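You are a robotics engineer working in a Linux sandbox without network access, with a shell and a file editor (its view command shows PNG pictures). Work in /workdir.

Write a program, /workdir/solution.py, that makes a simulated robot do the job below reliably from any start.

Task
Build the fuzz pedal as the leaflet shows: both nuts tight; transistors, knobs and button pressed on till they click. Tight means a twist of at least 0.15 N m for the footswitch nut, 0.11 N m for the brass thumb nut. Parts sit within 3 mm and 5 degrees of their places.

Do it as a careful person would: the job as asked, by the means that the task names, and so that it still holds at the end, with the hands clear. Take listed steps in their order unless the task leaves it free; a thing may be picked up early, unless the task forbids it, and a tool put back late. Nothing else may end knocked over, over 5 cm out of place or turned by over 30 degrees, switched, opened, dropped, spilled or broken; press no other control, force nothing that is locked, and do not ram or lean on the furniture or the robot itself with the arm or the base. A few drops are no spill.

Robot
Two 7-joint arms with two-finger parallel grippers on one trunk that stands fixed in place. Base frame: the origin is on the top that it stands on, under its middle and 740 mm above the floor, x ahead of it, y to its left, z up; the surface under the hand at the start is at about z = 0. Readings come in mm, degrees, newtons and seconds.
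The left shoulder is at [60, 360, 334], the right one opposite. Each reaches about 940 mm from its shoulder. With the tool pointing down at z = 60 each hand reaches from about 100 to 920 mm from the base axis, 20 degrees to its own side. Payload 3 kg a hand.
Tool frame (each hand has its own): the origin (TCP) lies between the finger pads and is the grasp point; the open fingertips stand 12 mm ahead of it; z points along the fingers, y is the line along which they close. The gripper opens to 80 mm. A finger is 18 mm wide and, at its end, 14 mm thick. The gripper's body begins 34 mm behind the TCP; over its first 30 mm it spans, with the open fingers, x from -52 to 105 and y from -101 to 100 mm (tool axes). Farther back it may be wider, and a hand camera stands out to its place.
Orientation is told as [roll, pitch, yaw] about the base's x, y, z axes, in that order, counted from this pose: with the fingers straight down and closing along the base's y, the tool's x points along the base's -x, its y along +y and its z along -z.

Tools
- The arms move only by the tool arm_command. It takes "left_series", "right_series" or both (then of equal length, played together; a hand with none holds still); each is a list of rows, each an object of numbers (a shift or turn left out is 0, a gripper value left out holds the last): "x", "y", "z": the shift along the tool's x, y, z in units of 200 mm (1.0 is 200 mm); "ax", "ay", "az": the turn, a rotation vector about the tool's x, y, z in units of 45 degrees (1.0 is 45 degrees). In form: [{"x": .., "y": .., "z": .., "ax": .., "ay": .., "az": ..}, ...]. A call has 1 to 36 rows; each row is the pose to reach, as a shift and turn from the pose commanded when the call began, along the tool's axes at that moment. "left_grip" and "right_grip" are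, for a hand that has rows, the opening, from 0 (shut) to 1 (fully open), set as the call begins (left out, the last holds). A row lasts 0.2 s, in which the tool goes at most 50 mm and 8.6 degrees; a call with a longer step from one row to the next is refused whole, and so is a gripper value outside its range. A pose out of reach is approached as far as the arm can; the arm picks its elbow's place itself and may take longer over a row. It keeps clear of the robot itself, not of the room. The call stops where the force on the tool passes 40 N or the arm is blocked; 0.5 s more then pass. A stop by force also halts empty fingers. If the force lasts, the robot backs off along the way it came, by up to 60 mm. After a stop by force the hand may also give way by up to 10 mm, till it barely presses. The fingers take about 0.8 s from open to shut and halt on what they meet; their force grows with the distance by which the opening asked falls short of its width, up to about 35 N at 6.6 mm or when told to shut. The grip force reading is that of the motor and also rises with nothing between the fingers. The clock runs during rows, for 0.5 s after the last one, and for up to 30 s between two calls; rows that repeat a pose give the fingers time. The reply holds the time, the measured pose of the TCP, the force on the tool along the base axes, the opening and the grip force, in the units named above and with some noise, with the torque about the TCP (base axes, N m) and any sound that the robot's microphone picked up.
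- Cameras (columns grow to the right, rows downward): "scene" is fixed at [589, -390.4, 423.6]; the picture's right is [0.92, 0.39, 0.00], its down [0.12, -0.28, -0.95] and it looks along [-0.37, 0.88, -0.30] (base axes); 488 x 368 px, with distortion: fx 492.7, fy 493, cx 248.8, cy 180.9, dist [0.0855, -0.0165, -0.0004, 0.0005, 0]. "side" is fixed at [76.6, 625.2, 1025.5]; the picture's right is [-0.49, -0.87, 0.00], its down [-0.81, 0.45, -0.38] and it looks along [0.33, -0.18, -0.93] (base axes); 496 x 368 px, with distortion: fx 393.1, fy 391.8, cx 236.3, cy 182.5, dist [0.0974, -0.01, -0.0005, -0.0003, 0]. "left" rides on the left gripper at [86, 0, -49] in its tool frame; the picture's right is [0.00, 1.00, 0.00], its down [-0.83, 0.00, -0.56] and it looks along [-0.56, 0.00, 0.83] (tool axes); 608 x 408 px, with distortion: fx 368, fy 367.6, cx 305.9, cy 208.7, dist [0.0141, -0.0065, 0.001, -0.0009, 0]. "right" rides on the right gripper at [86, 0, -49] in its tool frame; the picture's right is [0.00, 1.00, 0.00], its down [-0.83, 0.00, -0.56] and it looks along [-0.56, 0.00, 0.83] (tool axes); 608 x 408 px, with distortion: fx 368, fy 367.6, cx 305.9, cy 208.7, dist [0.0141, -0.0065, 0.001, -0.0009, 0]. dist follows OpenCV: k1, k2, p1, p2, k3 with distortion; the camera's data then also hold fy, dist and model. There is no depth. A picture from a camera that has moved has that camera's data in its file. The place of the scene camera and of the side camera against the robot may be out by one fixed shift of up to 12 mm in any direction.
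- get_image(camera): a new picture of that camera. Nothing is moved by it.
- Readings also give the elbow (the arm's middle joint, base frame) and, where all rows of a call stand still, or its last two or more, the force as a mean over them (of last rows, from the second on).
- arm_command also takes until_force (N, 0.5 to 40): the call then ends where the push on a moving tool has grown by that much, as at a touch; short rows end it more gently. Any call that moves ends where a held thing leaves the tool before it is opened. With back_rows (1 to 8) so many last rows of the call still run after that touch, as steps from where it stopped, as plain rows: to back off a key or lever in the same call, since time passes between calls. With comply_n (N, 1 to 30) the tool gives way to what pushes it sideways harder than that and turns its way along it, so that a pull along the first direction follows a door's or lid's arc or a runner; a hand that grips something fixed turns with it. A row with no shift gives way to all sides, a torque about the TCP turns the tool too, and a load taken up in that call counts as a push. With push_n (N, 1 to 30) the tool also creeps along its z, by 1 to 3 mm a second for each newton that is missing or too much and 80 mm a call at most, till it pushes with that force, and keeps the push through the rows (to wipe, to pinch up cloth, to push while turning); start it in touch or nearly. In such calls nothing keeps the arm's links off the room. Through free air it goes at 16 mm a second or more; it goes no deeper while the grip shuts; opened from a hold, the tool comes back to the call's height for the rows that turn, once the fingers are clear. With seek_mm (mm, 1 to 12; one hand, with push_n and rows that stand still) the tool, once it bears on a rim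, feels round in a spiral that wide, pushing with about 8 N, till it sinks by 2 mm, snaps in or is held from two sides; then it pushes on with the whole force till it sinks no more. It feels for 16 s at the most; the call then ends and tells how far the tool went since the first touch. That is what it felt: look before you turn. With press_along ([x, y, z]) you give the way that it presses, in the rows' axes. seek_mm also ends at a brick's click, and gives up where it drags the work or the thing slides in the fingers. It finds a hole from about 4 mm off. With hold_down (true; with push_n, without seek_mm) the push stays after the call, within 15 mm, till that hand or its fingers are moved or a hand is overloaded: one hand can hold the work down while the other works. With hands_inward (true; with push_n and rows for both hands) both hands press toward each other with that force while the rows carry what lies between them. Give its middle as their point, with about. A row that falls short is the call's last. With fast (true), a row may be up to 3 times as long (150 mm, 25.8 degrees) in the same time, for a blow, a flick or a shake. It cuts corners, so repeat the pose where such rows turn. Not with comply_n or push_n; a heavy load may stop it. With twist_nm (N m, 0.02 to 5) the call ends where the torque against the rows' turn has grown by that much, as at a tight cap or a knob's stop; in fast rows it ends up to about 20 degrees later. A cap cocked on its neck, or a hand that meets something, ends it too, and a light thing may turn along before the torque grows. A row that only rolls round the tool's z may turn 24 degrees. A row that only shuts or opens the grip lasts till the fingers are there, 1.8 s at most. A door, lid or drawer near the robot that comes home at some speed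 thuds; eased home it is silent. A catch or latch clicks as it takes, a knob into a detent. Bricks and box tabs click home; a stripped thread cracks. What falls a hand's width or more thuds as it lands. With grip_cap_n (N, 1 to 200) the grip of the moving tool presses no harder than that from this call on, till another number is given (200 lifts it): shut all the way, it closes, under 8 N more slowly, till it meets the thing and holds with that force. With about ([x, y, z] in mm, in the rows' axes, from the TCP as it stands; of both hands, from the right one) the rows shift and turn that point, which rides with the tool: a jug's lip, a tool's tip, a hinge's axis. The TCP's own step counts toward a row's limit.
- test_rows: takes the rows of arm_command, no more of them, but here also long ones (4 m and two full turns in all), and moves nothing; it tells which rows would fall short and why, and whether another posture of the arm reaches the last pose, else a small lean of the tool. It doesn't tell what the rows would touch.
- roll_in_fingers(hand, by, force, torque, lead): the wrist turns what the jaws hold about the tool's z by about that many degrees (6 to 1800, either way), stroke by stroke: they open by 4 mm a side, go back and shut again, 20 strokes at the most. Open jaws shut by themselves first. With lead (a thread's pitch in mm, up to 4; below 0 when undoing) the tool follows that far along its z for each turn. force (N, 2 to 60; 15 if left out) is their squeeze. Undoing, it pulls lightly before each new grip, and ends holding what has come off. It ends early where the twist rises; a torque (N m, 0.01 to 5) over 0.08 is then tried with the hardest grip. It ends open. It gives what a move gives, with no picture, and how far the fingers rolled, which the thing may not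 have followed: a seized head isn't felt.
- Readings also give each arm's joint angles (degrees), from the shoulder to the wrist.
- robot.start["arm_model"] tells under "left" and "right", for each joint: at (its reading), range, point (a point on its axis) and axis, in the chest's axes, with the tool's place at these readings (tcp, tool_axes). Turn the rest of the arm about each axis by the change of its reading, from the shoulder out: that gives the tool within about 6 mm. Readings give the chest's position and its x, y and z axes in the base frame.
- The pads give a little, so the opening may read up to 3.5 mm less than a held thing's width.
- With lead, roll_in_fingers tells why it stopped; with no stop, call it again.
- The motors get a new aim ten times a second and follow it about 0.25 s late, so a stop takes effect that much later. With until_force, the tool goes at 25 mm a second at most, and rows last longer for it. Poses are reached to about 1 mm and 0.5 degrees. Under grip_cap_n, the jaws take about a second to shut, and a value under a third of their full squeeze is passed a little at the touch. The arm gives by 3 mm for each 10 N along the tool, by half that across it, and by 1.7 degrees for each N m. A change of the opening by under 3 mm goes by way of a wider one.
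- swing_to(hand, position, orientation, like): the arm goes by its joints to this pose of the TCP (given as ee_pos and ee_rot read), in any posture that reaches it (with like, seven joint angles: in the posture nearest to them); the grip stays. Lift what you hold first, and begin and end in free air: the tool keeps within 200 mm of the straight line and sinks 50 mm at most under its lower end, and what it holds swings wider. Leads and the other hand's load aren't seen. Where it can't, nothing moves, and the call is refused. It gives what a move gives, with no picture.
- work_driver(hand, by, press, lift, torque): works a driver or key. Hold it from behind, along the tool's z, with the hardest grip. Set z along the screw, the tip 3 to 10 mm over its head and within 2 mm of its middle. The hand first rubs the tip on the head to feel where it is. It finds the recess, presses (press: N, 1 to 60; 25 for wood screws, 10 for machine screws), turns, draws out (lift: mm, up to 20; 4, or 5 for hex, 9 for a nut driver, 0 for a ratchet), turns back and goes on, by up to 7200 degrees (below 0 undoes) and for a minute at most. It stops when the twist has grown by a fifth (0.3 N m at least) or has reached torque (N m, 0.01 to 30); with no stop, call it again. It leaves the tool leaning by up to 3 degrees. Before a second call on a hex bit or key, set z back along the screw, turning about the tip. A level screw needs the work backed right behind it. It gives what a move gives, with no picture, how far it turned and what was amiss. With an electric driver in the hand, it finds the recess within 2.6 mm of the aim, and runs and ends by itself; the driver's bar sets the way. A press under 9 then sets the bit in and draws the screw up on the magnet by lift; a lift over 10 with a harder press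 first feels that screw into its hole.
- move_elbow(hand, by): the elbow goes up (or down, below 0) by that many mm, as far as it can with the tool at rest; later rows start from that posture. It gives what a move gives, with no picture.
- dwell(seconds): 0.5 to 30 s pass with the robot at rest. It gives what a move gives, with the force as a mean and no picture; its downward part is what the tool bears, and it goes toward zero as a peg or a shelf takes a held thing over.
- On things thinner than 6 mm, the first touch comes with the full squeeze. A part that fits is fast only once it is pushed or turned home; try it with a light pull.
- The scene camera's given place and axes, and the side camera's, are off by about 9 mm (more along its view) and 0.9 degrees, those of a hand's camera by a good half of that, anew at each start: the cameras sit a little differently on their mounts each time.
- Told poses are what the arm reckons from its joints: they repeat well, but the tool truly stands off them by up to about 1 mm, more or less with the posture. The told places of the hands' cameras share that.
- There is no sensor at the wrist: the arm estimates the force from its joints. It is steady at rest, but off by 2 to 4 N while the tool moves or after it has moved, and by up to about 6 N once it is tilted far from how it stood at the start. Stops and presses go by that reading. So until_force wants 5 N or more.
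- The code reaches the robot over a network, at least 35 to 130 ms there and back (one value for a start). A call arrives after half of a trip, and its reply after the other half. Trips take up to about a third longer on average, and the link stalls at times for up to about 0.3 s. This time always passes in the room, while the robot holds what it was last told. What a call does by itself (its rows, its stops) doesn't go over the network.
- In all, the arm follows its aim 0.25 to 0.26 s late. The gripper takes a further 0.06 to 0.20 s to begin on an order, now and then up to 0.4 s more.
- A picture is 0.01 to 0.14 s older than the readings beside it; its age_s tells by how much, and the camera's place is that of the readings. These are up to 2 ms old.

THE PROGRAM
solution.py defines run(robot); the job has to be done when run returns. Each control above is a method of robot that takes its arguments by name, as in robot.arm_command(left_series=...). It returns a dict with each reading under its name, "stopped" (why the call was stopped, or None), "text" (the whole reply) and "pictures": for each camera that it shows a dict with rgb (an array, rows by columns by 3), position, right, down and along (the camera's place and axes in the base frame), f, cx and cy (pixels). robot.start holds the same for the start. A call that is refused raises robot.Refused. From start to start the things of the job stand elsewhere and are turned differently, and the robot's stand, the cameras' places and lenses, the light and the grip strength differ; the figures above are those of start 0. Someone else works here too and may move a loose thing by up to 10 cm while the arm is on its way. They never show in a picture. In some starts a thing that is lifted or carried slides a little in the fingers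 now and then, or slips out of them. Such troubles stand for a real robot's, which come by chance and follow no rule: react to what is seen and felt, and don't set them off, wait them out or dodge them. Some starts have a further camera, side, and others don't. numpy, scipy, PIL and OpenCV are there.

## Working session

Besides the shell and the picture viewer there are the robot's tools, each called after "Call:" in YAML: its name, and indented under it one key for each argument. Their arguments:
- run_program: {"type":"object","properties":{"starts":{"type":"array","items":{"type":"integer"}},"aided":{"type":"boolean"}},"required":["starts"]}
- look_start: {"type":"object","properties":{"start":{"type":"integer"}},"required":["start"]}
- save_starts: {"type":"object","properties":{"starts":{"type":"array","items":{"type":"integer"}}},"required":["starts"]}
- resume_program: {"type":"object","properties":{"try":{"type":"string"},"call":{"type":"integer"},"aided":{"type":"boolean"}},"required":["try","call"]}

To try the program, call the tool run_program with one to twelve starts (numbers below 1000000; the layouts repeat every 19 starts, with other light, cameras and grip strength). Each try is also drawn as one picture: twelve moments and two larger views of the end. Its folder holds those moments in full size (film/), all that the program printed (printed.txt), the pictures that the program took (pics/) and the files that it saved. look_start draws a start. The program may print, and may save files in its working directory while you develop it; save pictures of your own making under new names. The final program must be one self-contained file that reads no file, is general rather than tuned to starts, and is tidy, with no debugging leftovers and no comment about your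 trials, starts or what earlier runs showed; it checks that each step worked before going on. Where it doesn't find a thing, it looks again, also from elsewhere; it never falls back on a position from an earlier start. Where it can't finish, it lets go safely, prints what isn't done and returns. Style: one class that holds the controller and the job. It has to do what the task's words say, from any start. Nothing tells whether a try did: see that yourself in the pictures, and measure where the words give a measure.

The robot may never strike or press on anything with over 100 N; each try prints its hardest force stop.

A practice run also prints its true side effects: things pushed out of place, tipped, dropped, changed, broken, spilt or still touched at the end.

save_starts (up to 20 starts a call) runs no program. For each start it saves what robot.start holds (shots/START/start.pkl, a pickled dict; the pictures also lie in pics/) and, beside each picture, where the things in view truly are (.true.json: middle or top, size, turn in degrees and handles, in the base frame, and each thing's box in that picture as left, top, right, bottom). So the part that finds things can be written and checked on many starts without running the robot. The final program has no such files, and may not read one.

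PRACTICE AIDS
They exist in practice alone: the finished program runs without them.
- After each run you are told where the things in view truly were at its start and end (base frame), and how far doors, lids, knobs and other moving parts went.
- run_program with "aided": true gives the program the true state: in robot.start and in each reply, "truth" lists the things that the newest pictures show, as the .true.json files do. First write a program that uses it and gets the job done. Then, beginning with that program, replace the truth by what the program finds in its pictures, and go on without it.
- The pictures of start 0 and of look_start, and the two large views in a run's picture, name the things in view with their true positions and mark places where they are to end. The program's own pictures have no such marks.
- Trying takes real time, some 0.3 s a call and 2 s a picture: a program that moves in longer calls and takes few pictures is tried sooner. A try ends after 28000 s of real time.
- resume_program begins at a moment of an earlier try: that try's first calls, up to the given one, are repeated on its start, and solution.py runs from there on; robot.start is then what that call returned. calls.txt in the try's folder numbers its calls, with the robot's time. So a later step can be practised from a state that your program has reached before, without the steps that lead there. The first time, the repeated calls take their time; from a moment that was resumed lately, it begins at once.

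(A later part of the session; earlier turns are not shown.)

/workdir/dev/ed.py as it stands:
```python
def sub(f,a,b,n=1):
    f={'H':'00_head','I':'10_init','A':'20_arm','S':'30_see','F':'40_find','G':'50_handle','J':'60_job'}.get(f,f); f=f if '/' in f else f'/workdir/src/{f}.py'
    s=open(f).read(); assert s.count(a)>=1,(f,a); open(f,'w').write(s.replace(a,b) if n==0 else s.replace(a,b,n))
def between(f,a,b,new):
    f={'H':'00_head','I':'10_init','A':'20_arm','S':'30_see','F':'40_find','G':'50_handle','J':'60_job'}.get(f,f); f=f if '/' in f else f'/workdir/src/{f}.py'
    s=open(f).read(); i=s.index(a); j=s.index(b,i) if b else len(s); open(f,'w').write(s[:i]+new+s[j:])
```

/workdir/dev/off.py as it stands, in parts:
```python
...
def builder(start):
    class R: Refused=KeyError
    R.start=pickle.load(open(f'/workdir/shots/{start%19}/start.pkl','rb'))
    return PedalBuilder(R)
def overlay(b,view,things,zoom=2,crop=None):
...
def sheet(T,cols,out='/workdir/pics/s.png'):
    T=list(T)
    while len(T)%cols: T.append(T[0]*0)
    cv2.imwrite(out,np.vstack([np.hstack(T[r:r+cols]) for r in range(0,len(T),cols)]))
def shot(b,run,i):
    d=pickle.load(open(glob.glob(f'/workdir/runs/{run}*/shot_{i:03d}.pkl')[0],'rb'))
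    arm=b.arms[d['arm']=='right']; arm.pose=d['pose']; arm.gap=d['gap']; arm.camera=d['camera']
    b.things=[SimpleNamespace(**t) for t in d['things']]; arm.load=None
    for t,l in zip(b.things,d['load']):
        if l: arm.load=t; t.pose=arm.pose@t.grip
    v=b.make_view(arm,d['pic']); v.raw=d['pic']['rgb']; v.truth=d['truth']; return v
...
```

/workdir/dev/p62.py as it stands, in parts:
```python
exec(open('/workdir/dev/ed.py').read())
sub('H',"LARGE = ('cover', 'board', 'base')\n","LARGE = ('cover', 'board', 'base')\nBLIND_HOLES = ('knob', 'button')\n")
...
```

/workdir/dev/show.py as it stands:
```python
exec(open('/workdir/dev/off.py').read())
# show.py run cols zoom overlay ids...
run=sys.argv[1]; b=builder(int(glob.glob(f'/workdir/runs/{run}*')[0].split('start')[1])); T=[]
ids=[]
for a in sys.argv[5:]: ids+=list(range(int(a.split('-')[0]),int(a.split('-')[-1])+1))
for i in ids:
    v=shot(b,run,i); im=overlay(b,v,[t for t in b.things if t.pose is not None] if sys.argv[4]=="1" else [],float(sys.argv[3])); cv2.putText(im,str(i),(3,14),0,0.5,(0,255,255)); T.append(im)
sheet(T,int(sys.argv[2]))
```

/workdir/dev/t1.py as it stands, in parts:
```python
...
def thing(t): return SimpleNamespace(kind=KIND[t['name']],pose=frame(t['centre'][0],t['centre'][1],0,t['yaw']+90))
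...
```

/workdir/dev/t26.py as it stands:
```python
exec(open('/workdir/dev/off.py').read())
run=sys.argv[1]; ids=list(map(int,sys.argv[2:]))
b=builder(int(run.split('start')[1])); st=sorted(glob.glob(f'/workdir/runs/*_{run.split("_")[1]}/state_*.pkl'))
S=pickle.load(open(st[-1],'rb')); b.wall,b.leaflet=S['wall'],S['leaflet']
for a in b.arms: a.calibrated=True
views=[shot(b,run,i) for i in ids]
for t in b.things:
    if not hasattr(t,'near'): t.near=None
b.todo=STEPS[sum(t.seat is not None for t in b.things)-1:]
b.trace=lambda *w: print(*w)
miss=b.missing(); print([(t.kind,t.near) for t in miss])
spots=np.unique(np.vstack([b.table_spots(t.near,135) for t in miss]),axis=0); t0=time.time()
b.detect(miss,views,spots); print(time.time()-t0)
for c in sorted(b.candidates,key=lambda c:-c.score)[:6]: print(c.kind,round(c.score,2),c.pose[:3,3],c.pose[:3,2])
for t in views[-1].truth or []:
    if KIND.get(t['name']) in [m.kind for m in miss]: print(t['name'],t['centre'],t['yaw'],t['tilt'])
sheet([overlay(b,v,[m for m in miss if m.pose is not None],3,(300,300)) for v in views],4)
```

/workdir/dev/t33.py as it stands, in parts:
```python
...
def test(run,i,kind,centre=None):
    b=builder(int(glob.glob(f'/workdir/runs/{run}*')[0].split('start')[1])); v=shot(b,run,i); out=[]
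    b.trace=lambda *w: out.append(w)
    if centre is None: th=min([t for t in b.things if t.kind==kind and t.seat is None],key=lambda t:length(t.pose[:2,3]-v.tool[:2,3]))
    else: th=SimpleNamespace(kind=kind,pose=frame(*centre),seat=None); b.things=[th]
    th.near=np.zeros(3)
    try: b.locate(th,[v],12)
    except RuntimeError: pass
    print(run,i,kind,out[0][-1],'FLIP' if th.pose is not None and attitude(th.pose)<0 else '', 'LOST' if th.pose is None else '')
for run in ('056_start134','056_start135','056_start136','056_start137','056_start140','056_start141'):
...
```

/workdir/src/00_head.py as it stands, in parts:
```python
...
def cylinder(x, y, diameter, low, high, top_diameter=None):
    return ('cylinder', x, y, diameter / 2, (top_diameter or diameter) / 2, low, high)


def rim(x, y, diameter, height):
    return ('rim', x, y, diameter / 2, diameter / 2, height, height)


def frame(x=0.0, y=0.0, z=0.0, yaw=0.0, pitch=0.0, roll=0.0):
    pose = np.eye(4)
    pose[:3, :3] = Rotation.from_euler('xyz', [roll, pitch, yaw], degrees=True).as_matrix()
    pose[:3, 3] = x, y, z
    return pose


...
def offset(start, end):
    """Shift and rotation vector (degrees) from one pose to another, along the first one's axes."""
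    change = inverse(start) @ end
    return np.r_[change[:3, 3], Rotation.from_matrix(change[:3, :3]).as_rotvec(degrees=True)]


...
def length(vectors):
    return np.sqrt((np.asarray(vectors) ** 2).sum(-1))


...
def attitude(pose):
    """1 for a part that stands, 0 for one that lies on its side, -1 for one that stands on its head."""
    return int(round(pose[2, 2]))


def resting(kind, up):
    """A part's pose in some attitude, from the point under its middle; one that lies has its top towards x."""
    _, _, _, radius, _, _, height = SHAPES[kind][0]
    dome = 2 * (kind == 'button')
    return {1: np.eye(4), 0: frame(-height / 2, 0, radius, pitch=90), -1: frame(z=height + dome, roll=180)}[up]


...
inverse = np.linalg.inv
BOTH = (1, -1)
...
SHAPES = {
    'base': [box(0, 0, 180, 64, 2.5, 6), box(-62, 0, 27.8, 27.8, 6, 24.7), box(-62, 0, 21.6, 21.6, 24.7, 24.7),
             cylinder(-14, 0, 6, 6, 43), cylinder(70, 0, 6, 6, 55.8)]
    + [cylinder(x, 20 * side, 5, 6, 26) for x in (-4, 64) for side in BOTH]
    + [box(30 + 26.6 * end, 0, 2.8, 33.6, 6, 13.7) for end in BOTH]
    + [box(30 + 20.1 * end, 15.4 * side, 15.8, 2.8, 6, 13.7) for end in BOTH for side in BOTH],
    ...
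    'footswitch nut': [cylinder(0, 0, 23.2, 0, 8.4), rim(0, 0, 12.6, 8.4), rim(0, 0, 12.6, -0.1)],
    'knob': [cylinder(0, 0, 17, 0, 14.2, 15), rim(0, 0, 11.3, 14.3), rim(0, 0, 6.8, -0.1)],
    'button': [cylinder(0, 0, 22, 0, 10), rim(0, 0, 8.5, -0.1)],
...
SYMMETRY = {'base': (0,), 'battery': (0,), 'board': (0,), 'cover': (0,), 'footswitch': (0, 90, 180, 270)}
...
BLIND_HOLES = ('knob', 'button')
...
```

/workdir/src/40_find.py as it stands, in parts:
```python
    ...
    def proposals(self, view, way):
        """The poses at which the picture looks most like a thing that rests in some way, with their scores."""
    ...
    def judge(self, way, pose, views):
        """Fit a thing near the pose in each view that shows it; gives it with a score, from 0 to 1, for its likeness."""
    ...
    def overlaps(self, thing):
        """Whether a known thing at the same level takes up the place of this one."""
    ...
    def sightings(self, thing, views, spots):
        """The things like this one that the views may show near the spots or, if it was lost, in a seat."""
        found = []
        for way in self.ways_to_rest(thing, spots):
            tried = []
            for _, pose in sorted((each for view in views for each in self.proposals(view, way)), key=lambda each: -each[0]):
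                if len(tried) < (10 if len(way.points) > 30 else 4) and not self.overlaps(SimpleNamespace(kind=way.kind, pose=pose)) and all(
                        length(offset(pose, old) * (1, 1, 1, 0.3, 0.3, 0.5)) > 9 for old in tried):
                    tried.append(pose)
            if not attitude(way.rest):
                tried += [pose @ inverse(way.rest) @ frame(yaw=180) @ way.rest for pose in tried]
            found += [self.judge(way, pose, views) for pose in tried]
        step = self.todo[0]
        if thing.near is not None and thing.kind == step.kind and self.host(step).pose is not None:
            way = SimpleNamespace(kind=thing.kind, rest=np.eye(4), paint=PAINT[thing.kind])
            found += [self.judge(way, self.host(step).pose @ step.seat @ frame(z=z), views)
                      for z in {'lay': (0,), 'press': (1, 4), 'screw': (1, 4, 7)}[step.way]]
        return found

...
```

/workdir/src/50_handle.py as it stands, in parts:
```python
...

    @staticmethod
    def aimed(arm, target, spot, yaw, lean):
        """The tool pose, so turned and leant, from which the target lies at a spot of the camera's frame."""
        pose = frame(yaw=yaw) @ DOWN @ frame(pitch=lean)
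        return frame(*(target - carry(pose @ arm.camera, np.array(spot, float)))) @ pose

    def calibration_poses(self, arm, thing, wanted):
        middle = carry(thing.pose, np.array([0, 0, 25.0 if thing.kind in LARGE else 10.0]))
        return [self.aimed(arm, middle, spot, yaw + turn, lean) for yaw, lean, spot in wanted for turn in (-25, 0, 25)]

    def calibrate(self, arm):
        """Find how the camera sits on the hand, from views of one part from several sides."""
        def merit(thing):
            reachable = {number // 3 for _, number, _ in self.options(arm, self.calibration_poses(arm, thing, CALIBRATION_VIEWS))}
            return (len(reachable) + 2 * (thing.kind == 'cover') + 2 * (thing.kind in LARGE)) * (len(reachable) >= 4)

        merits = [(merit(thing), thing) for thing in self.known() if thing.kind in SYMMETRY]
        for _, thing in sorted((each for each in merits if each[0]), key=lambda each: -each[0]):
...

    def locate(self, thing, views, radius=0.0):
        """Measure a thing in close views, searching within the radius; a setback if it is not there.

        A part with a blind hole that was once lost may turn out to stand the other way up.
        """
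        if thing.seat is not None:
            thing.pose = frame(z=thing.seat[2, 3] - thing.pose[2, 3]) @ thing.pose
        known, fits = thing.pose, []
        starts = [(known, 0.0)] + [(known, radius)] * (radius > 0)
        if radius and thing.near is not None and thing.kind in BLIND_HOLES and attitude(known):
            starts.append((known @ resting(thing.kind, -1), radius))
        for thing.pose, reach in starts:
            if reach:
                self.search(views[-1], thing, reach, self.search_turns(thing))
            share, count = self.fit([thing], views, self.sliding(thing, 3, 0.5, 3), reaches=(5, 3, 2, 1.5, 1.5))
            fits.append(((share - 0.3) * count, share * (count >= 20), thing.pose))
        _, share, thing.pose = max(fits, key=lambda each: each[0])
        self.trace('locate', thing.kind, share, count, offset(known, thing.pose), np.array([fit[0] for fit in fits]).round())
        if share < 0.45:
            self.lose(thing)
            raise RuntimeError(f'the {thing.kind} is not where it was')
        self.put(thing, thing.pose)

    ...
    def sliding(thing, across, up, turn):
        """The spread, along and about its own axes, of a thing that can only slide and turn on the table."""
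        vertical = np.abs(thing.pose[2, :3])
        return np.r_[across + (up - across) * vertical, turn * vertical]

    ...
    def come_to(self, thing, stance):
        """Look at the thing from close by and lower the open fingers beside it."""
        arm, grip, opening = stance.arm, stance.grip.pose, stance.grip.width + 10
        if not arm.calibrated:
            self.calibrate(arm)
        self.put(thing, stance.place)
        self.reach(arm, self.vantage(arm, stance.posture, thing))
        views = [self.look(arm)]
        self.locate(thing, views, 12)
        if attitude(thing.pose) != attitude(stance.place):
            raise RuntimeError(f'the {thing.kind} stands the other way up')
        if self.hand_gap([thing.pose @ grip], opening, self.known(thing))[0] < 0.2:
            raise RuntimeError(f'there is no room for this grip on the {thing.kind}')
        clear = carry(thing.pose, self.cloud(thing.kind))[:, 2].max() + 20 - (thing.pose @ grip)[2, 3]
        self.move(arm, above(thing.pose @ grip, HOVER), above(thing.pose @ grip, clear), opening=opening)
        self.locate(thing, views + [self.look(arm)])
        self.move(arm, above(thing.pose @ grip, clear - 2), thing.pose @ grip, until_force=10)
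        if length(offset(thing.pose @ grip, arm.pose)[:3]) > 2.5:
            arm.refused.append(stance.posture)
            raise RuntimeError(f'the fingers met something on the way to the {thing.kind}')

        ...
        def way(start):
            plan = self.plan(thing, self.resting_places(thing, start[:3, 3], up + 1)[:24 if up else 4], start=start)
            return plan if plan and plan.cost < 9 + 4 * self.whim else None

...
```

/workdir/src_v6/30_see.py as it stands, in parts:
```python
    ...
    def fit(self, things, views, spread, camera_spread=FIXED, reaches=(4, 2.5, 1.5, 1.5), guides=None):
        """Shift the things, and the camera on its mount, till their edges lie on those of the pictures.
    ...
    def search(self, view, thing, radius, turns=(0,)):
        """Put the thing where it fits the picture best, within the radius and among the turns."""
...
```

View /workdir/pics/s.png

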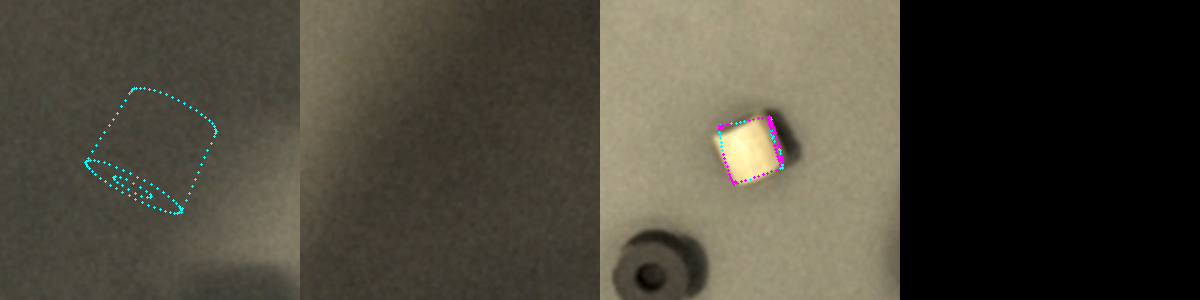

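```bash
cd /workdir && cat > dev/t35.py <<'EOF'
exec(open('/workdir/dev/t31.py').read().split('def score')[0])
W=[]
for run,i,yaw in [('062',0,-120),('062',1,-120),('062',2,-120),('062',3,-120),('062',4,-120),('062',5,-120),('062',6,-120),('062',7,-120),('062',8,-120),('062',10,0),('062',11,0),('062',12,0),('062',13,0),('061',5,-120)]:
    b=builder(136); v=shot(b,run,i); b.arms[0].load=b.arms[1].load=None; b.things=[]
    t=[t for t in v.truth if t['name']=='pedal knob' and t['tilt']>45 and t['centre'][2]<12]
    if not t: continue
    t=t[0]; up=0 if t['tilt']<135 else -1
    W.append((b,v,t,up,t['yaw']+90))
def score(p,show=False):
    d,dt,h,dd=p
    SHAPES['knob']=[cylinder(0,0,d,0,h,dt),rim(0,0,dd,h+.1),rim(0,0,6.8,-.1)]; r=[]; q=[]; T=[]
    for b,v,th,pose in V:
        th.pose=pose; r.append(b.fit([th],[v],b.sliding(th,3,.5,3),reaches=(3,1.5,1.5))[0])
    for b,v,t,up,yaw in W:
        th=SimpleNamespace(kind='knob',pose=frame(*t['centre'][:2],0,yaw)@resting('knob',up)); b.search(v,th,3)
        q.append(b.fit([th],[v],b.sliding(th,3,.5,3),reaches=(5,3,2,1.5,1.5))[0])
        if show: T.append(overlay(b,v,[th],3,(260,260)))
    if show: sheet(T,7); print(np.round(q,2))
    return np.round([np.mean(r)+.5*np.mean(q),np.mean(r),np.min(r),np.mean(q),np.min(q)],3)
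p=np.array([17,15,14.2,11.3]); best=score(p); print(best)
for it in range(3):
    for k in range(4):
        for s in (-.6,-.3,.3,.6):
            q=p.copy(); q[k]+=s; r=score(q)
            if r[0]>best[0]: best,p=r,q
    print(p,best)
score(p,True)
EOF
python dev/t35.py
```

```text
[1.06 0.71 0.43 0.71 0.51]
[17.3 15.  14.5 11.3] [1.09 0.73 0.41 0.71 0.52]
[17.3 15.  14.5 11.3] [1.09 0.73 0.41 0.71 0.52]
[17.3 15.  14.5 11.3] [1.09 0.73 0.41 0.71 0.52]
[0.69 0.73 0.8  0.95 0.6  0.78 0.74 0.74 0.6  0.52 0.74 0.61 0.75]
```

View /workdir/pics/s.png

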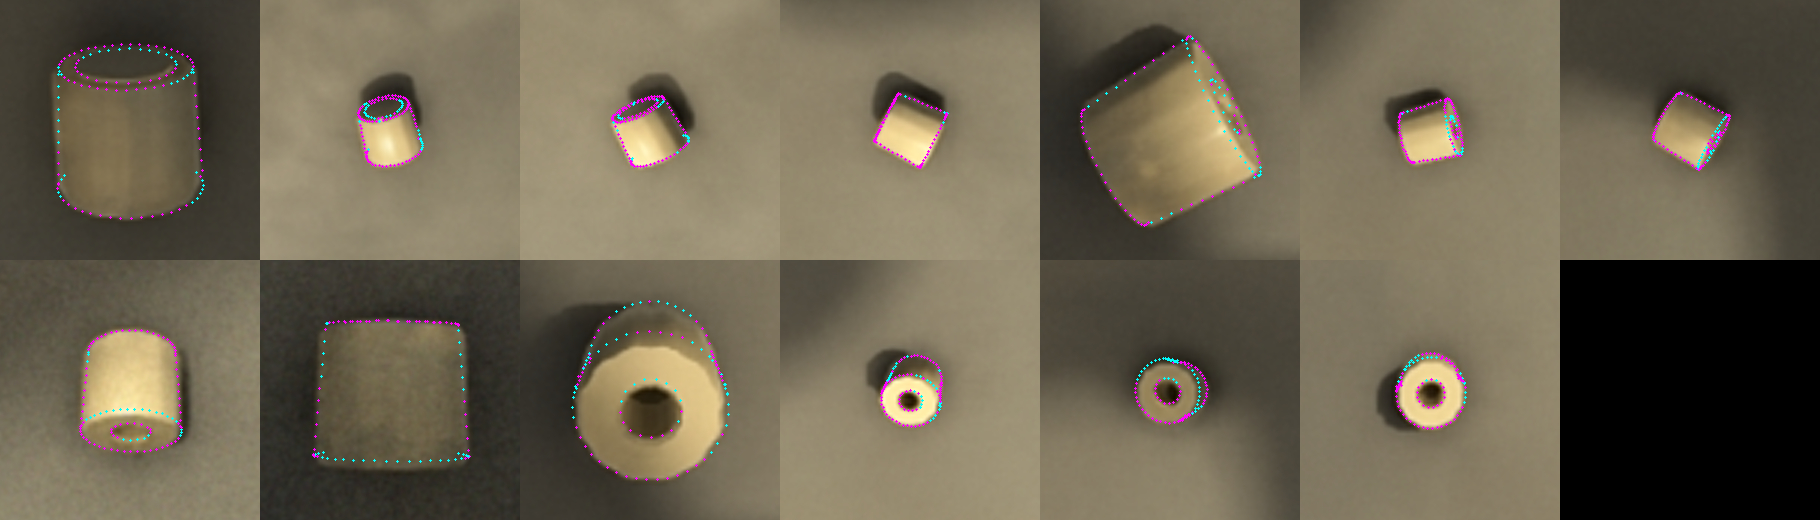

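```bash
cd /workdir && cat > dev/p63.py <<'EOF'
exec(open('/workdir/dev/ed.py').read())
sub('H',"cylinder(0, 0, 17, 0, 14.2, 15), rim(0, 0, 11.3, 14.3)","cylinder(0, 0, 17, 0, 14.5, 15), rim(0, 0, 11.3, 14.6)")
between('F',"            tried = []\n            for _, pose in sorted","        step = self.todo[0]",'''            tried, most = [], 10 if len(way.points) > 30 and attitude(way.rest) else 4
            for _, pose in sorted((each for view in views for each in self.proposals(view, way)), key=lambda each: -each[0]):
                ground = pose @ inverse(way.rest)
                if len(tried) < most and not self.overlaps(SimpleNamespace(kind=way.kind, pose=pose)) and all(
                        length(offset(ground, old) * (1, 1, 1, 0, 0, 0.5 * abs(pose[2, 2]))) > 9 for old in tried):
                    tried.append(ground)
            turns = range(0, 360, 360 if attitude(way.rest) else 30)
            found += [self.judge(way, ground @ frame(yaw=turn) @ way.rest, views) for ground in tried for turn in turns]
''')
EOF
python dev/p63.py; for a in "062_start136 1 2 3" "062_start136 5 6" "062_start136 11 12 13" "062_start136 31 32 33 34" "061_start136 3 4 5" ; do echo == $a; python dev/t26.py $a; done; grep -n "found" runs/056_start14[36]/trace.txt | grep -v "p[12][0-9]\]"; grep -n -B3 "found transistor" runs/056_start14[36]/trace.txt | cut -c1-160 | tail -20
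```

```text
== 062_start136 1 2 3
[('knob', array([339.36,  61.27,  -0.  ]))]
found knob 0.5806974804251931 [336.18  56.39   8.5 ] -115.16864984292496 0
7.511092901229858
knob 0.58 [336.18  56.39   8.5 ] [ 0.43  0.9  -0.  ]
knob 0.53 [343.04  68.84   8.5 ] [-0.44 -0.9   0.  ]
knob 0.47 [339.36  62.04  14.5 ] [-0.  0. -1.]
knob 0.45 [338.5   61.63   0.  ] [ 0. -0.  1.]
knob 0.43 [332.22  63.97   8.5 ] [ 0.85 -0.53 -0.  ]
knob 0.4 [344.62  56.49   8.5 ] [-0.86  0.52  0.  ]
pedal knob [248.0, 457.0, 8.0] 6.0 0
pedal knob [339.0, 63.0, 9.0] -30.0 90
== 062_start136 5 6
[('knob', array([341.16,  62.86,  -0.03]))]
found knob 0.5618528013594053 [336.03  56.35   8.5 ] -116.24140837707925 0
3.1216840744018555
knob 0.56 [336.03  56.35   8.5 ] [ 0.43  0.9  -0.  ]
knob 0.56 [343.28  69.75   8.5 ] [-0.49 -0.87  0.  ]
knob 0.49 [335.99  56.4    8.5 ] [ 0.49  0.87 -0.  ]
knob 0.45 [346.74  60.32   8.5 ] [-0.9   0.43  0.  ]
knob 0.44 [345.88  59.36   8.5 ] [-0.86  0.51  0.  ]
knob 0.42 [340.08  61.88  14.5 ] [ 0.  0. -1.]
pedal knob [248.0, 457.0, 8.0] 6.0 0
pedal knob [339.0, 63.0, 9.0] -30.0 90
== 062_start136 11 12 13
[('knob', array([350.86,  71.64,   0.  ]))]
found knob 0.6980998988268817 [351.2   70.84  14.5 ] -0.17887783005012278 -1
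7.330310344696045
knob 0.7 [351.2   70.84  14.5 ] [ 0.  0. -1.]
knob 0.34 [350.77  71.85   0.  ] [-0. -0.  1.]
knob 0.26 [352.38  64.33   8.5 ] [-0.27  0.96  0.  ]
knob 0.25 [346.15  76.42   8.5 ] [ 0.71 -0.71  0.  ]
knob 0.24 [346.23  76.25   8.5 ] [ 0.77 -0.64  0.  ]
knob 0.24 [396.94 211.09   8.5 ] [1. 0. 0.]
pedal knob [248.0, 457.0, 8.0] 6.0 0
pedal knob [351.0, 71.0, 8.0] 179.0 180
== 062_start136 31 32 33 34
[('knob', array([365.63, 239.68,  56.56]))]
12.175592184066772
knob 0.38 [218.92 207.76  48.54] [-0. -0.  1.]
knob 0.35 [360.38 275.13   8.5 ] [ 0.26 -0.97 -0.  ]
knob 0.31 [361.73 259.72   8.5 ] [-0.08  1.    0.  ]
knob 0.29 [296.87 183.21  57.04] [-0.26  0.97  0.  ]
knob 0.27 [511.13 202.98   8.5 ] [0.16 0.99 0.  ]
knob 0.27 [286.16 197.84  57.04] [-0.99 -0.1   0.  ]
pedal knob [248.0, 457.0, 8.0] 6.0 0
pedal knob [351.0, 71.0, 8.0] 179.0 180
== 061_start136 3 4 5
[('knob', array([244.7 , 126.06,   8.02]))]
found knob 0.5779167674739517 [281.34  50.98   8.5 ] -119.85222541544995 0
5.3657379150390625
knob 0.58 [281.34  50.98   8.5 ] [ 0.5   0.87 -0.  ]
knob 0.57 [290.4   55.22   8.5 ] [-0.94  0.34  0.  ]
knob 0.53 [288.8   63.82   8.5 ] [-0.42 -0.91 -0.  ]
knob 0.52 [283.4   50.18   8.5 ] [0.26 0.97 0.  ]
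knob 0.51 [289.04  63.01   8.5 ] [-0.49 -0.87  0.  ]
knob 0.49 [277.52  60.38   8.5 ] [ 0.87 -0.49 -0.  ]
runs/056_start143/trace.txt:43:[170s #90 p36] found battery 0.78 [224.21   3.68   0.  ] -149.69 True
runs/056_start143/trace.txt:72:[228s #127 p49] found board 0.57 [443.92   6.02   0.  ] 40.91 True
runs/056_start143/trace.txt:112:[293s #179 p65] found transistor 0.67 [352.11 202.24   4.75] 15.24 False
runs/056_start146/trace.txt:14:[127s #74 p31] found board 0.73 [336.95  40.93   0.  ] 122.13 True
runs/056_start146/trace.txt:15:[127s #74 p31] found cover 0.72 [297.76 329.21   0.  ] 0.50 True
runs/056_start146/trace.txt:16:[127s #74 p31] found base 0.56 [310.46 175.75   0.  ] -2.35 True
runs/056_start146/trace.txt:17:[127s #74 p31] found battery 0.78 [168.31 267.13   0.  ] 96.22 True
runs/056_start146/trace.txt:18:[127s #74 p31] found footswitch 0.54 [334.34 -45.56   0.  ] 50.61 True
runs/056_start146/trace.txt:19:[127s #74 p31] found transistor 0.87 [235.25 101.95   0.  ] -0.00 True
runs/056_start146/trace.txt:20:[127s #74 p31] found spacer 0.83 [314.69 -88.84   0.  ] 0.00 True
runs/056_start146/trace.txt:21:[127s #74 p31] found spacer 0.81 [481.62  30.     0.  ] 0.00 True
runs/056_start146/trace.txt:22:[127s #74 p31] found footswitch nut 0.80 [271.97 257.51   0.  ] -0.01 True
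runs/056_start146/trace.txt:23:[127s #74 p31] found thumb nut 0.79 [371.78 263.39   0.  ] -0.00 True
runs/056_start146/trace.txt:24:[127s #74 p31] found knob 0.76 [439.76  91.89   0.  ] 0.05 True
runs/056_start146/trace.txt:25:[127s #74 p31] found knob 0.71 [443.76 393.57   0.  ] 0.21 True
runs/056_start146/trace.txt:26:[127s #74 p31] found transistor 0.69 [210.43  68.31   0.  ] -0.00 True
runs/056_start146/trace.txt:27:[127s #74 p31] found guitar knob 0.67 [ 234.86 -134.86    0.  ] 0.08 True
runs/056_start146/trace.txt:28:[127s #74 p31] found guitar knob 0.66 [ 301.06 -135.6     0.  ] 0.06 True
runs/056_start146/trace.txt:29:[127s #74 p31] found guitar knob 0.63 [ 365.92 -135.54    0.  ] 0.07 True
runs/056_start146/trace.txt:30:[127s #74 p31] found guitar switch tip 0.62 [ 436.16 -135.96    0.  ] 0.02 True
runs/056_start146/trace.txt:31:[127s #74 p31] found button 0.53 [327.94 400.94   0.  ] 0.00 True
runs/056_start146/trace.txt:86:[242s #143 p53] found transistor 0.69 [290.2   83.02   4.75] -13.69 False
runs/056_start146/trace.txt:117:[276s #171 p61] swing refused it found no way there; nothing moved left [-1.7, -64.1, -116.5, -169.0, -116.5, 154.1, -36.4] [-3.4, -25.6, -70.9, -148.0, -66.6, 126.4, -52.3]
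runs/056_start146/trace.txt:118:[276s #171 p61] swing refused it found no way there; nothing moved left [-1.7, -64.1, -116.5, -169.0, -116.5, 154.1, -36.4] [-2.6, -44.8, -93.7, -158.5, -91.5, 140.3, -44.4]
runs/056_start146/trace.txt:119:[276s #171 p61] swing refused it found no way there; nothing moved left [-1.7, -64.1, -116.5, -169.0, -116.5, 154.1, -36.4] [-2.1, -54.5, -105.1, -163.8, -104.0, 147.2, -40.4]
runs/056_start146/trace.txt:120:[276s #171 p61] swing refused it found no way there; nothing moved left [-1.7, -64.1, -116.5, -169.0, -116.5, 154.1, -36.4] [-5.9, -62.7, -50.7, -141.1, -43.5, 90.2, -36.1]
runs/056_start146/trace.txt:121:[276s #171 p61] swing refused it found no way there; nothing moved left [-1.7, -64.1, -116.5, -169.0, -116.5, 154.1, -36.4] [-3.8, -63.4, -83.6, -155.1, -80.0, 122.2, -36.3]
runs/056_start146/trace.txt:122:[276s #171 p61] swing refused it found no way there; nothing moved left [-1.7, -64.1, -116.5, -169.0, -116.5, 154.1, -36.4] [-2.7, -63.8, -100.0, -162.0, -98.2, 138.1, -36.3]
runs/056_start146/trace.txt:123:[276s #171 p61] swing refused it found no way there; nothing moved left [-1.7, -64.1, -116.5, -169.0, -116.5, 154.1, -36.4] [-2.2, -63.9, -108.3, -165.5, -107.4, 146.1, -36.4]
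--
runs/056_start143/trace.txt-109-[287s #173 p62] swing ended elsewhere right [  60.   30.   13. -112.  -11.  141.  120.] [  61.   30.   13. -112.  -11.  141.  12
runs/056_start143/trace.txt-110-[287s #173 p62] SETBACK the transistor slipped out of the fingers
runs/056_start143/trace.txt-111-[293s #179 p65] survey 3 ['r', 'r', 'r'] [ 0  5 23 65]
runs/056_start143/trace.txt:112:[293s #179 p65] found transistor 0.67 [352.11 202.24   4.75] 15.24 False
--
runs/056_start146/trace.txt-16-[127s #74 p31] found base 0.56 [310.46 175.75   0.  ] -2.35 True
runs/056_start146/trace.txt-17-[127s #74 p31] found battery 0.78 [168.31 267.13   0.  ] 96.22 True
runs/056_start146/trace.txt-18-[127s #74 p31] found footswitch 0.54 [334.34 -45.56   0.  ] 50.61 True
runs/056_start146/trace.txt:19:[127s #74 p31] found transistor 0.87 [235.25 101.95   0.  ] -0.00 True
--
runs/056_start146/trace.txt-23-[127s #74 p31] found thumb nut 0.79 [371.78 263.39   0.  ] -0.00 True
runs/056_start146/trace.txt-24-[127s #74 p31] found knob 0.76 [439.76  91.89   0.  ] 0.05 True
runs/056_start146/trace.txt-25-[127s #74 p31] found knob 0.71 [443.76 393.57   0.  ] 0.21 True
runs/056_start146/trace.txt:26:[127s #74 p31] found transistor 0.69 [210.43  68.31   0.  ] -0.00 True
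--
runs/056_start146/trace.txt-83-[235s #135 p49] swing ended elsewhere right [  61.   32.    3. -107.   -2.  139.   67.] [  61.   18.    7. -137.   -5.  154.   59
runs/056_start146/trace.txt-84-[235s #135 p49] SETBACK the transistor slipped out of the fingers
runs/056_start146/trace.txt-85-[242s #143 p53] survey 4 ['r', 'r', 'r', 'r'] [ 0  0  2 22 69]
runs/056_start146/trace.txt:86:[242s #143 p53] found transistor 0.69 [290.2   83.02   4.75] -13.69 False
```

```bash
cd /workdir && cat > dev/p64.py <<'EOF'
exec(open('/workdir/dev/ed.py').read())
between('G','    def locate(self','            if reach:','''    @staticmethod
    def guesses(thing):
        """The poses in which a thing may rest; a small one that was once lost may be tipped otherwise than it seemed."""
        if thing.near is None or thing.kind in SYMMETRY:
            return [thing.pose]
        up = attitude(thing.pose)
        ground = thing.pose @ inverse(resting(thing.kind, up))
        return ([ground @ resting(thing.kind, end) for end in (BOTH if thing.kind in BLIND_HOLES else [up or 1])]
                + [ground @ frame(yaw=turn) @ resting(thing.kind, 0) for turn in range(-90, 90, 30)])

    def locate(self, thing, views, radius=0.0):
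        """Measure a thing in close views, searching within the radius; a setback if it is not there."""
        if thing.seat is not None:
            thing.pose = frame(z=thing.seat[2, 3] - thing.pose[2, 3]) @ thing.pose
        known, fits = thing.pose, []
        for thing.pose, reach in [(known, 0.0)] + [(pose, radius) for pose in self.guesses(thing) if radius]:
''')
sub('G',"""        if attitude(thing.pose) != attitude(stance.place):
            raise RuntimeError(f'the {thing.kind} stands the other way up')""","""        if length(offset(stance.place, thing.pose)[3:]) > 30:
            raise RuntimeError(f'the {thing.kind} does not rest as it seemed')""")
EOF
python dev/p64.py; sed -i "s/'FLIP' if th.pose is not None and attitude(th.pose)<0 else ''/th.pose is not None and attitude(th.pose)/" dev/t33.py; cat >> dev/t33.py <<'EOF'
print('lying')
for i in (0,1,2,3,4,5,6,7,8): test('062',i,'knob',(339,63))
EOF
time python dev/t33.py
```

```text
056_start134 30 knob [76. 75. 25. 34. 22. 12. 36. 17. 15.] 1 
056_start134 204 button [61. 59. 43. -0.  2.  7. 16.  3. -2.] 1 
056_start134 85 thumb nut [53. 55.  1. -6. -1. -2.  5.  0.] 1 
056_start134 139 footswitch nut [47. 47. 15. 13. 19. 28. 21. 11.] 1 
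056_start134 55 spacer [62. 62. -1. -3. -5. -5. -6. -1.] 1 
056_start134 45 transistor [33. 33.  1. -2.  3.  6.  0. -8.] 1 
056_start135 187 knob [65. 65. 19. 23.  9. 13. 17. 13.  2.] 1 
056_start135 207 button [54. 54. 49. -1.  7.  2.  1.  6.  8.] 1 
056_start135 99 thumb nut [56. 56. 10. 10.  7. 15. 26. 25.] 1 
056_start135 130 footswitch nut [40.  4. -1.  9. 15.  5. -3. -1.] 1 
056_start135 72 spacer [ 58.  56.   2. -10. -12.  -7.  -9.  -8.] 1 
056_start135 40 transistor [35. 33. 17. 15. 17. 20. 14. 10.] 1 
056_start136 192 knob [55. 55.  4. 11.  1.  3.  1.  5.  3.] 1 
056_start136 29 button [ 59.  59.  26.   1.   1.  -5.  -9. -11.  -9.] 1 
056_start136 84 thumb nut [49. 19. 12.  6. -1. -4. -6. -6.] 1 
056_start136 138 footswitch nut [72. 72. -6.  2.  1. -3. -6. -7.] 1 
056_start136 57 spacer [51. 50.  6. -3. -3. -5. -3. -9.] 1 
056_start136 47 transistor [33. 36.  5.  2.  2.  7.  4.  1.] 1 
056_start137 159 knob [70. 68. 25. 18. 11.  7. 12.  8. 11.] 1 
056_start137 169 button [ 48.  48.  39.  -9. -10.  -9. -12. -11. -12.] 1 
056_start137 80 thumb nut [60. 60. 16.  1. 14. 26.  9. -1.] 1 
056_start137 122 footswitch nut [71. 71. -4. -2. -1.  8. -4. -2.] 1 
056_start137 53 spacer [62. 62. -5.  2.  4. -1.  4. -3.] 1 
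056_start137 43 transistor [38. 38.  3. -2.  6.  4.  2. -1.] 1 
056_start140 202 knob [ 0. 62. 18. 14.  7.  6. 14. 12.  1.] 1 
056_start140 215 button [ -8.  60.  56. -14. -11.  -4. -10. -10.  -7.] 1 
056_start140 91 thumb nut [50. 48.  7.  9.  0.  3.  5. -0.] 1 
056_start140 145 footswitch nut [ 54.  47. -15. -10.  -1.   6.   0.  -5.] 1 
056_start140 67 spacer [ 61.  60.  12.  -8.  -1.  -4.  -1. -12.] 1 
056_start140 50 transistor [36. 36.  0. -6. -1. -1.  0. -2.] 1 
056_start141 189 knob [48. 49. 19. -1.  8. 10.  5. -5. 14.] 1 
056_start141 202 button [ 61.  61.  54. -12.   6.  12.  12.  13.  -0.] 1 
056_start141 78 thumb nut [30. 30.  9.  5.  6.  5.  7.  1.] 1 
056_start141 132 footswitch nut [67. 66. 13. -4. 10. 13.  9.  7.] 1 
056_start141 54 spacer [62. 62.  8.  2. -7.  2. -6. -6.] 1 
056_start141 44 transistor [31. 31.  3. -2. -1. -4.  2. -2.] 1 
inverted
062 10 knob [ 8.  8. 27. -3. -4. -7.  4.  2.  6.] -1 
062 11 knob [29. 29. 55. 33. 37. 32. 27. 34. 21.] -1 
062 12 knob [34. 34. 40. 35. 31. 28. 22. 32. 20.] -1 
062 13 knob [27. 28. 54. 26. 25.  9.  6. 21. 15.] -1 
062 0 button [54. 54. 64. -7.  5.  8.  1. 13. 18.] -1 
062 2 button [69. 69. 85. 29. 24. 23. 50. 51. 18.] -1 
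062 4 button [44. 44. 52. -1.  2. -5. -5. -4.  1.] -1 
062 6 button [46. 46. 74.  2.  9.  9.  9. 17. -4.] -1 
062 10 button [21. 34. 43.  0. -2. -3. -1. -2.  3.] -1 
062 11 button [63. 64. 77. 28. 24. 26. 17. 36. 12.] -1 
062 12 button [49. 52. 54.  7. 16. 14.  2. 15.  9.] -1 
lying
062 0 knob [ -6. -11.  13.   9.  -3.  30.   2.   8.  45.] 0 
062 1 knob [39. 41. 40. 14. 27. 51.  8. 38. 63.] 0 
062 2 knob [ 9. 11. 18. 25. 17. 16. 24. 41. 68.] 0 
062 3 knob [29. 34. 31. 26. 16. 32. 18. 21. 65.] 0 
062 4 knob [-6. -6. 11.  4.  5. 11. -2.  2. 27.] 0 
062 5 knob [26. 29. 25. 34. 37. 21. 21. 26. 44.] 0 
062 6 knob [ 9.  9. 27. 16. 32. 35. 15. 25. 47.] 0 
062 7 knob [-1. 17. 15. 19. 22. 24.  7. 16. 50.] 0 
062 8 knob [-16. -10.   1.  -2.   0.  28.  -3.   4.  24.] 0 
real	0m17.250s
user	0m17.277s
sys	0m0.825s
```

```bash
cd /workdir && cat dev/full.py dev/sb.sh dev/mk.sh; for s in 134 135; do echo "=== $s"; grep -B7 SETBACK runs/056_start$s/trace.txt | grep -v "swing ended" | cut -c1-190; done; echo === 145;  grep -B9 SETBACK runs/056_start145/trace.txt | grep -v "swing ended" | cut -c1-190 | head -70
```

```text
def run(robot):
    pickle.dump(robot.start,open('start.pkl','wb'))
    b=Dev(robot); t0=time.time()
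    try: b.build()
    finally: print('setbacks',open('trace.txt').read().count('SETBACK'),'real',round(time.time()-t0))
#!/bin/bash
# setbacks with context
cd /workdir; for d in runs/$1*; do echo "== $d"; grep -B${2:-2} -E "SETBACK|SLID|refused" $d/trace.txt | grep -v "^--" | cut -c1-${3:-230} | tr -s ' ' | head -${4:-40}; done
#!/bin/bash
cd /workdir; cat src/*.py dev/dev0.py "$@" > solution.py; python3 -m py_compile solution.py && wc -l solution.py
=== 134
[807s #510 p138] play -0.10 [ 7.3 -3.6]
[808s #511 p138] saved 511
[808s #511 p138] ==== STEP footswitch nut
[808s #511 p138] pick footswitch nut left 6.69 [  0.     0.    16.69   0.   162.     0.  ]
[824s #518 p139] locate footswitch nut 0.64 137 [ 0.38 -1.02  0.04  0.    0.   -0.  ]
[826s #520 p140] locate footswitch nut 0.44 274 [ 0.   -0.05 -0.    0.    0.   -0.  ]
[826s #520 p140] SETBACK the footswitch nut is not where it was
--
[852s #537 p145] locate footswitch nut 0.62 274 [ 0.42 -0.09 -0.35  0.    0.   -0.  ]
[855s #539 p145] gripped [-0.23  0.97 -0.14  0.11  0.1   0.17] 23.00 [-1.9 -0.2  0.8]
[855s #540 p145]     true in hand [ 0.9  0.8 -2. ] tilt 0 yaw -88
[855s #540 p146] in hand 0.47 119 [-0.   -0.49 -0.07  0.   -0.    0.  ]
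[872s #549 p146] pick footswitch nut right 4.46 [  0.    0.   14.5   0.  180.    0. ]
[882s #554 p147] locate footswitch nut 0.44 135 [-2.02  0.69 -0.02 -0.   -0.    0.  ]
[882s #554 p147] SETBACK the footswitch nut is not where it was
=== 135
[1258s #782 p194] ==== STEP knob
[1258s #782 p194] pick knob left 28.96 [   4.      0.     18.71   -0.   -125.     -0.  ]
[1268s #788 p195] locate knob 0.84 121 [-0.54  0.07 -0.01 -0.   -0.    0.01]
[1270s #790 p196] locate knob 0.76 238 [ 0.31 -0.1   0.2  -0.   -0.   -0.5 ]
[1272s #791 p196] SETBACK the fingers met something on the way to the knob
[1274s #793 p196] pick knob left 28.75 [   4.      0.     18.71   -0.   -125.     -0.  ]
[1277s #795 p197] locate knob 0.89 121 [-0.7   0.12 -0.01  0.   -0.   -0.01]
[1278s #797 p198] locate knob 0.69 239 [ 0.43 -0.13  0.29 -0.    0.   -0.16]
[1280s #798 p198] SETBACK the fingers met something on the way to the knob
=== 145
[301s #204 p70] down 7 [-1.55 -0.19 -3.26  0.1  -0.1  -0.13] [-0.5  0.2  0.4]
[304s #207 p70] down 7 [-0.23  0.64 -3.26  0.   -0.1   0.17] [ 4.3  0.9 -0.8]
[307s #211 p70] down 7 [-0.29 -0.77 -3.36  0.3   0.3  -0.43] [-2.1 -1.1 -0.4]
[311s #215 p70] down 7 [ 1.45  0.91 -3.26 -0.1   0.2  -0.03] [ 1.6  2.  -0.9]
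[314s #218 p70] down 7 [-1.42 -0.48 -3.36 -0.1  -0.3   0.07] [-2.1 -2.2 -0.1]
[317s #222 p70] down 7 [ 1.29 -1.52 -3.36  0.1   0.1   0.07] [-0.2  1.3  0.3]
[321s #226 p70] down 7 [-2.31  1.35 -3.16  0.2  -0.1   0.17] [ 2.1  0.2 -0.4]
[324s #229 p70] down 7 [ 2.63  0.22 -3.66  0.2  -0.2   0.07] [-0.5  0.9  0.6]
[327s #232 p70] down 7 [-2.32  0.44 -3.36  0.1   0.    0.17] [ 1.  -0.1  0.2]
[327s #232 p70] SETBACK the footswitch did not go in
--
[629s #421 p108] ==== STEP footswitch nut
[629s #421 p108] pick footswitch nut left 9.30 [  0.     0.    17.48   0.   146.     0.  ]
[645s #428 p109] locate footswitch nut 0.77 137 [-0.08  0.37  0.02  0.   -0.    0.  ]
[647s #430 p110] locate footswitch nut 0.65 273 [-0.38 -0.08  0.18 -0.    0.   -0.  ]
[649s #432 p110] gripped [-0.4   0.65 -0.36  0.1   0.1  -0.  ] 22.80 [ 0.3 -1.1 -1.8]
[649s #433 p110]     true in hand [-1.3  0.9  0.1] tilt 0 yaw 155
[649s #433 p111] in hand 0.58 109 [ 0.    0.28 -0.15 -0.    0.   -0.  ]
[657s #436 p111]   > swing_to {'hand': 'left', 'position': [400.1448990524302, -91.845730613631, 246.93408242727827], 'orientation': [-2.5444437451708134e-14, 1.3994440598439473e-13, -121.96
[657s #436 p111] SETBACK the footswitch nut slipped out of the fingers
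--
[710s #469 p118] stroke 280 280.45 False -1.30 23.00
[719s #472 p118] stroke 280 280.75 False -1.30 22.80
[728s #475 p118] stroke 280 280.75 False -0.40 22.50
[736s #478 p118] stroke 280 108.25 True -0.40 23.00
[744s #481 p118] stroke 280 280.75 False -1.10 22.50
[753s #484 p118] stroke 280 280.65 False -0.90 23.00
[760s #487 p118] stroke 36 35.75 True 0.00 22.50
[774s #496 p118] play 0.60 [ 6.3 -3.3]
[774s #497 p119] swivel 0.13 [-0.97  7.49 -0.    0.    0.    6.55]
[774s #497 p119] SETBACK the cover is not where it was
--
[992s #647 p156]     true in hand [-25.6  15.4  16.7] tilt 0 yaw -159
[992s #647 p156]     true in hand [ 0.6 -0.3 -0.3] tilt 0 yaw -38
[992s #647 p157] locate cover 0.90 267 [-0.33  0.78 -1.03 -0.    0.    0.13]
[992s #647 p157] grip knob 0.66 0.66 0.27 [-0.04  0.02 -0.03 -0.   -0.81  0.  ]
[993s #648 p157] over [ -0.12   0.02 -14.66  -0.     0.1    0.28]
[995s #649 p157]   > arm_command {'until_force': 7} TOUCH | heard: snap
[995s #649 p157] down 7 [-0.08 -0.21 -0.96 -0.    0.1   0.28] [-0.6 -0.3 -0.8]
[998s #651 p157] saved 651
[998s #651 p157] ==== STEP button
[998s #651 p157] SETBACK the button is out of reach
[998s #651 p157] SETBACK the button is out of reach
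[998s #651 p157] SETBACK the button is out of reach
[998s #651 p157] SETBACK the button is out of reach
[998s #651 p157] SETBACK the button is out of reach
[998s #651 p157] SETBACK the button is out of reach
[998s #651 p157] SETBACK the button is out of reach
[998s #651 p157] SETBACK the button is out of reach
[998s #651 p157] SETBACK the button is out of reach
```

```bash
cd /workdir && cat dev/t28.py; ls runs/056_start145 | grep -v shot_; python dev/show.py 056_start134 3 1.5 1 139 140 147; cp pics/s.png pics/a.png; ls runs/056_start145/film | tail -3
```

```text
exec(open('/workdir/dev/off.py').read())
def load(run,state):
    d=glob.glob(f'/workdir/runs/{run}*')[0]
    class R: Refused=KeyError
    R.start=pickle.load(open(d+'/start.pkl','rb')); b=PedalBuilder(R); S=pickle.load(open(f'{d}/state_{state}.pkl','rb'))
    b.things,b.wall,b.leaflet=S['things'],S['wall'],S['leaflet']
    for a,s in zip(b.arms,S['arms']): a.camera,a.calibrated,a.load,a.aim=s; a.q=a.parked
    b.todo=STEPS[sum(t.seat is not None for t in b.things)-1:]
    return b
if __name__=='__main__' and len(sys.argv)>2:
  b=load(*sys.argv[1:3])
  for t in b.things: print(t.kind,None if t.pose is None else (t.pose[:3,3].round(),round(heading(t.pose)),upright(t.pose)),t.seat is not None)
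  th=[t for t in b.things if t.kind=='transistor' and t.seat is None][0]
  for g in b.tumbling_grips('transistor'):
    tool=th.pose@g.pose; print('tool',tool[:3,3],tool[:3,2],'righted',g.righted.pose[:3,3],g.righted.pose[:3,2])
    print([(o.kind,b.hand_gap([tool],g.width+10,[o])[0].round(1)) for o in b.known(th) if b.hand_gap([tool],g.width+10,[o])[0]<5], b.tool_gap(tool[None]))
    for a in b.arms: print(a.name,[(round(c,1),np.degrees(p).round()) for c,_,p in b.options(a,[tool],HOVER)])
calls.txt
film
film.png
pics
printed.txt
solution.py
start.pkl
state_115.pkl
state_132.pkl
state_148.pkl
state_166.pkl
state_185.pkl
state_256.pkl
state_275.pkl
state_421.pkl
state_617.pkl
state_635.pkl
state_651.pkl
state_97.pkl
trace.txt
09_744s.png
10_873s.png
11_1012s.png
```

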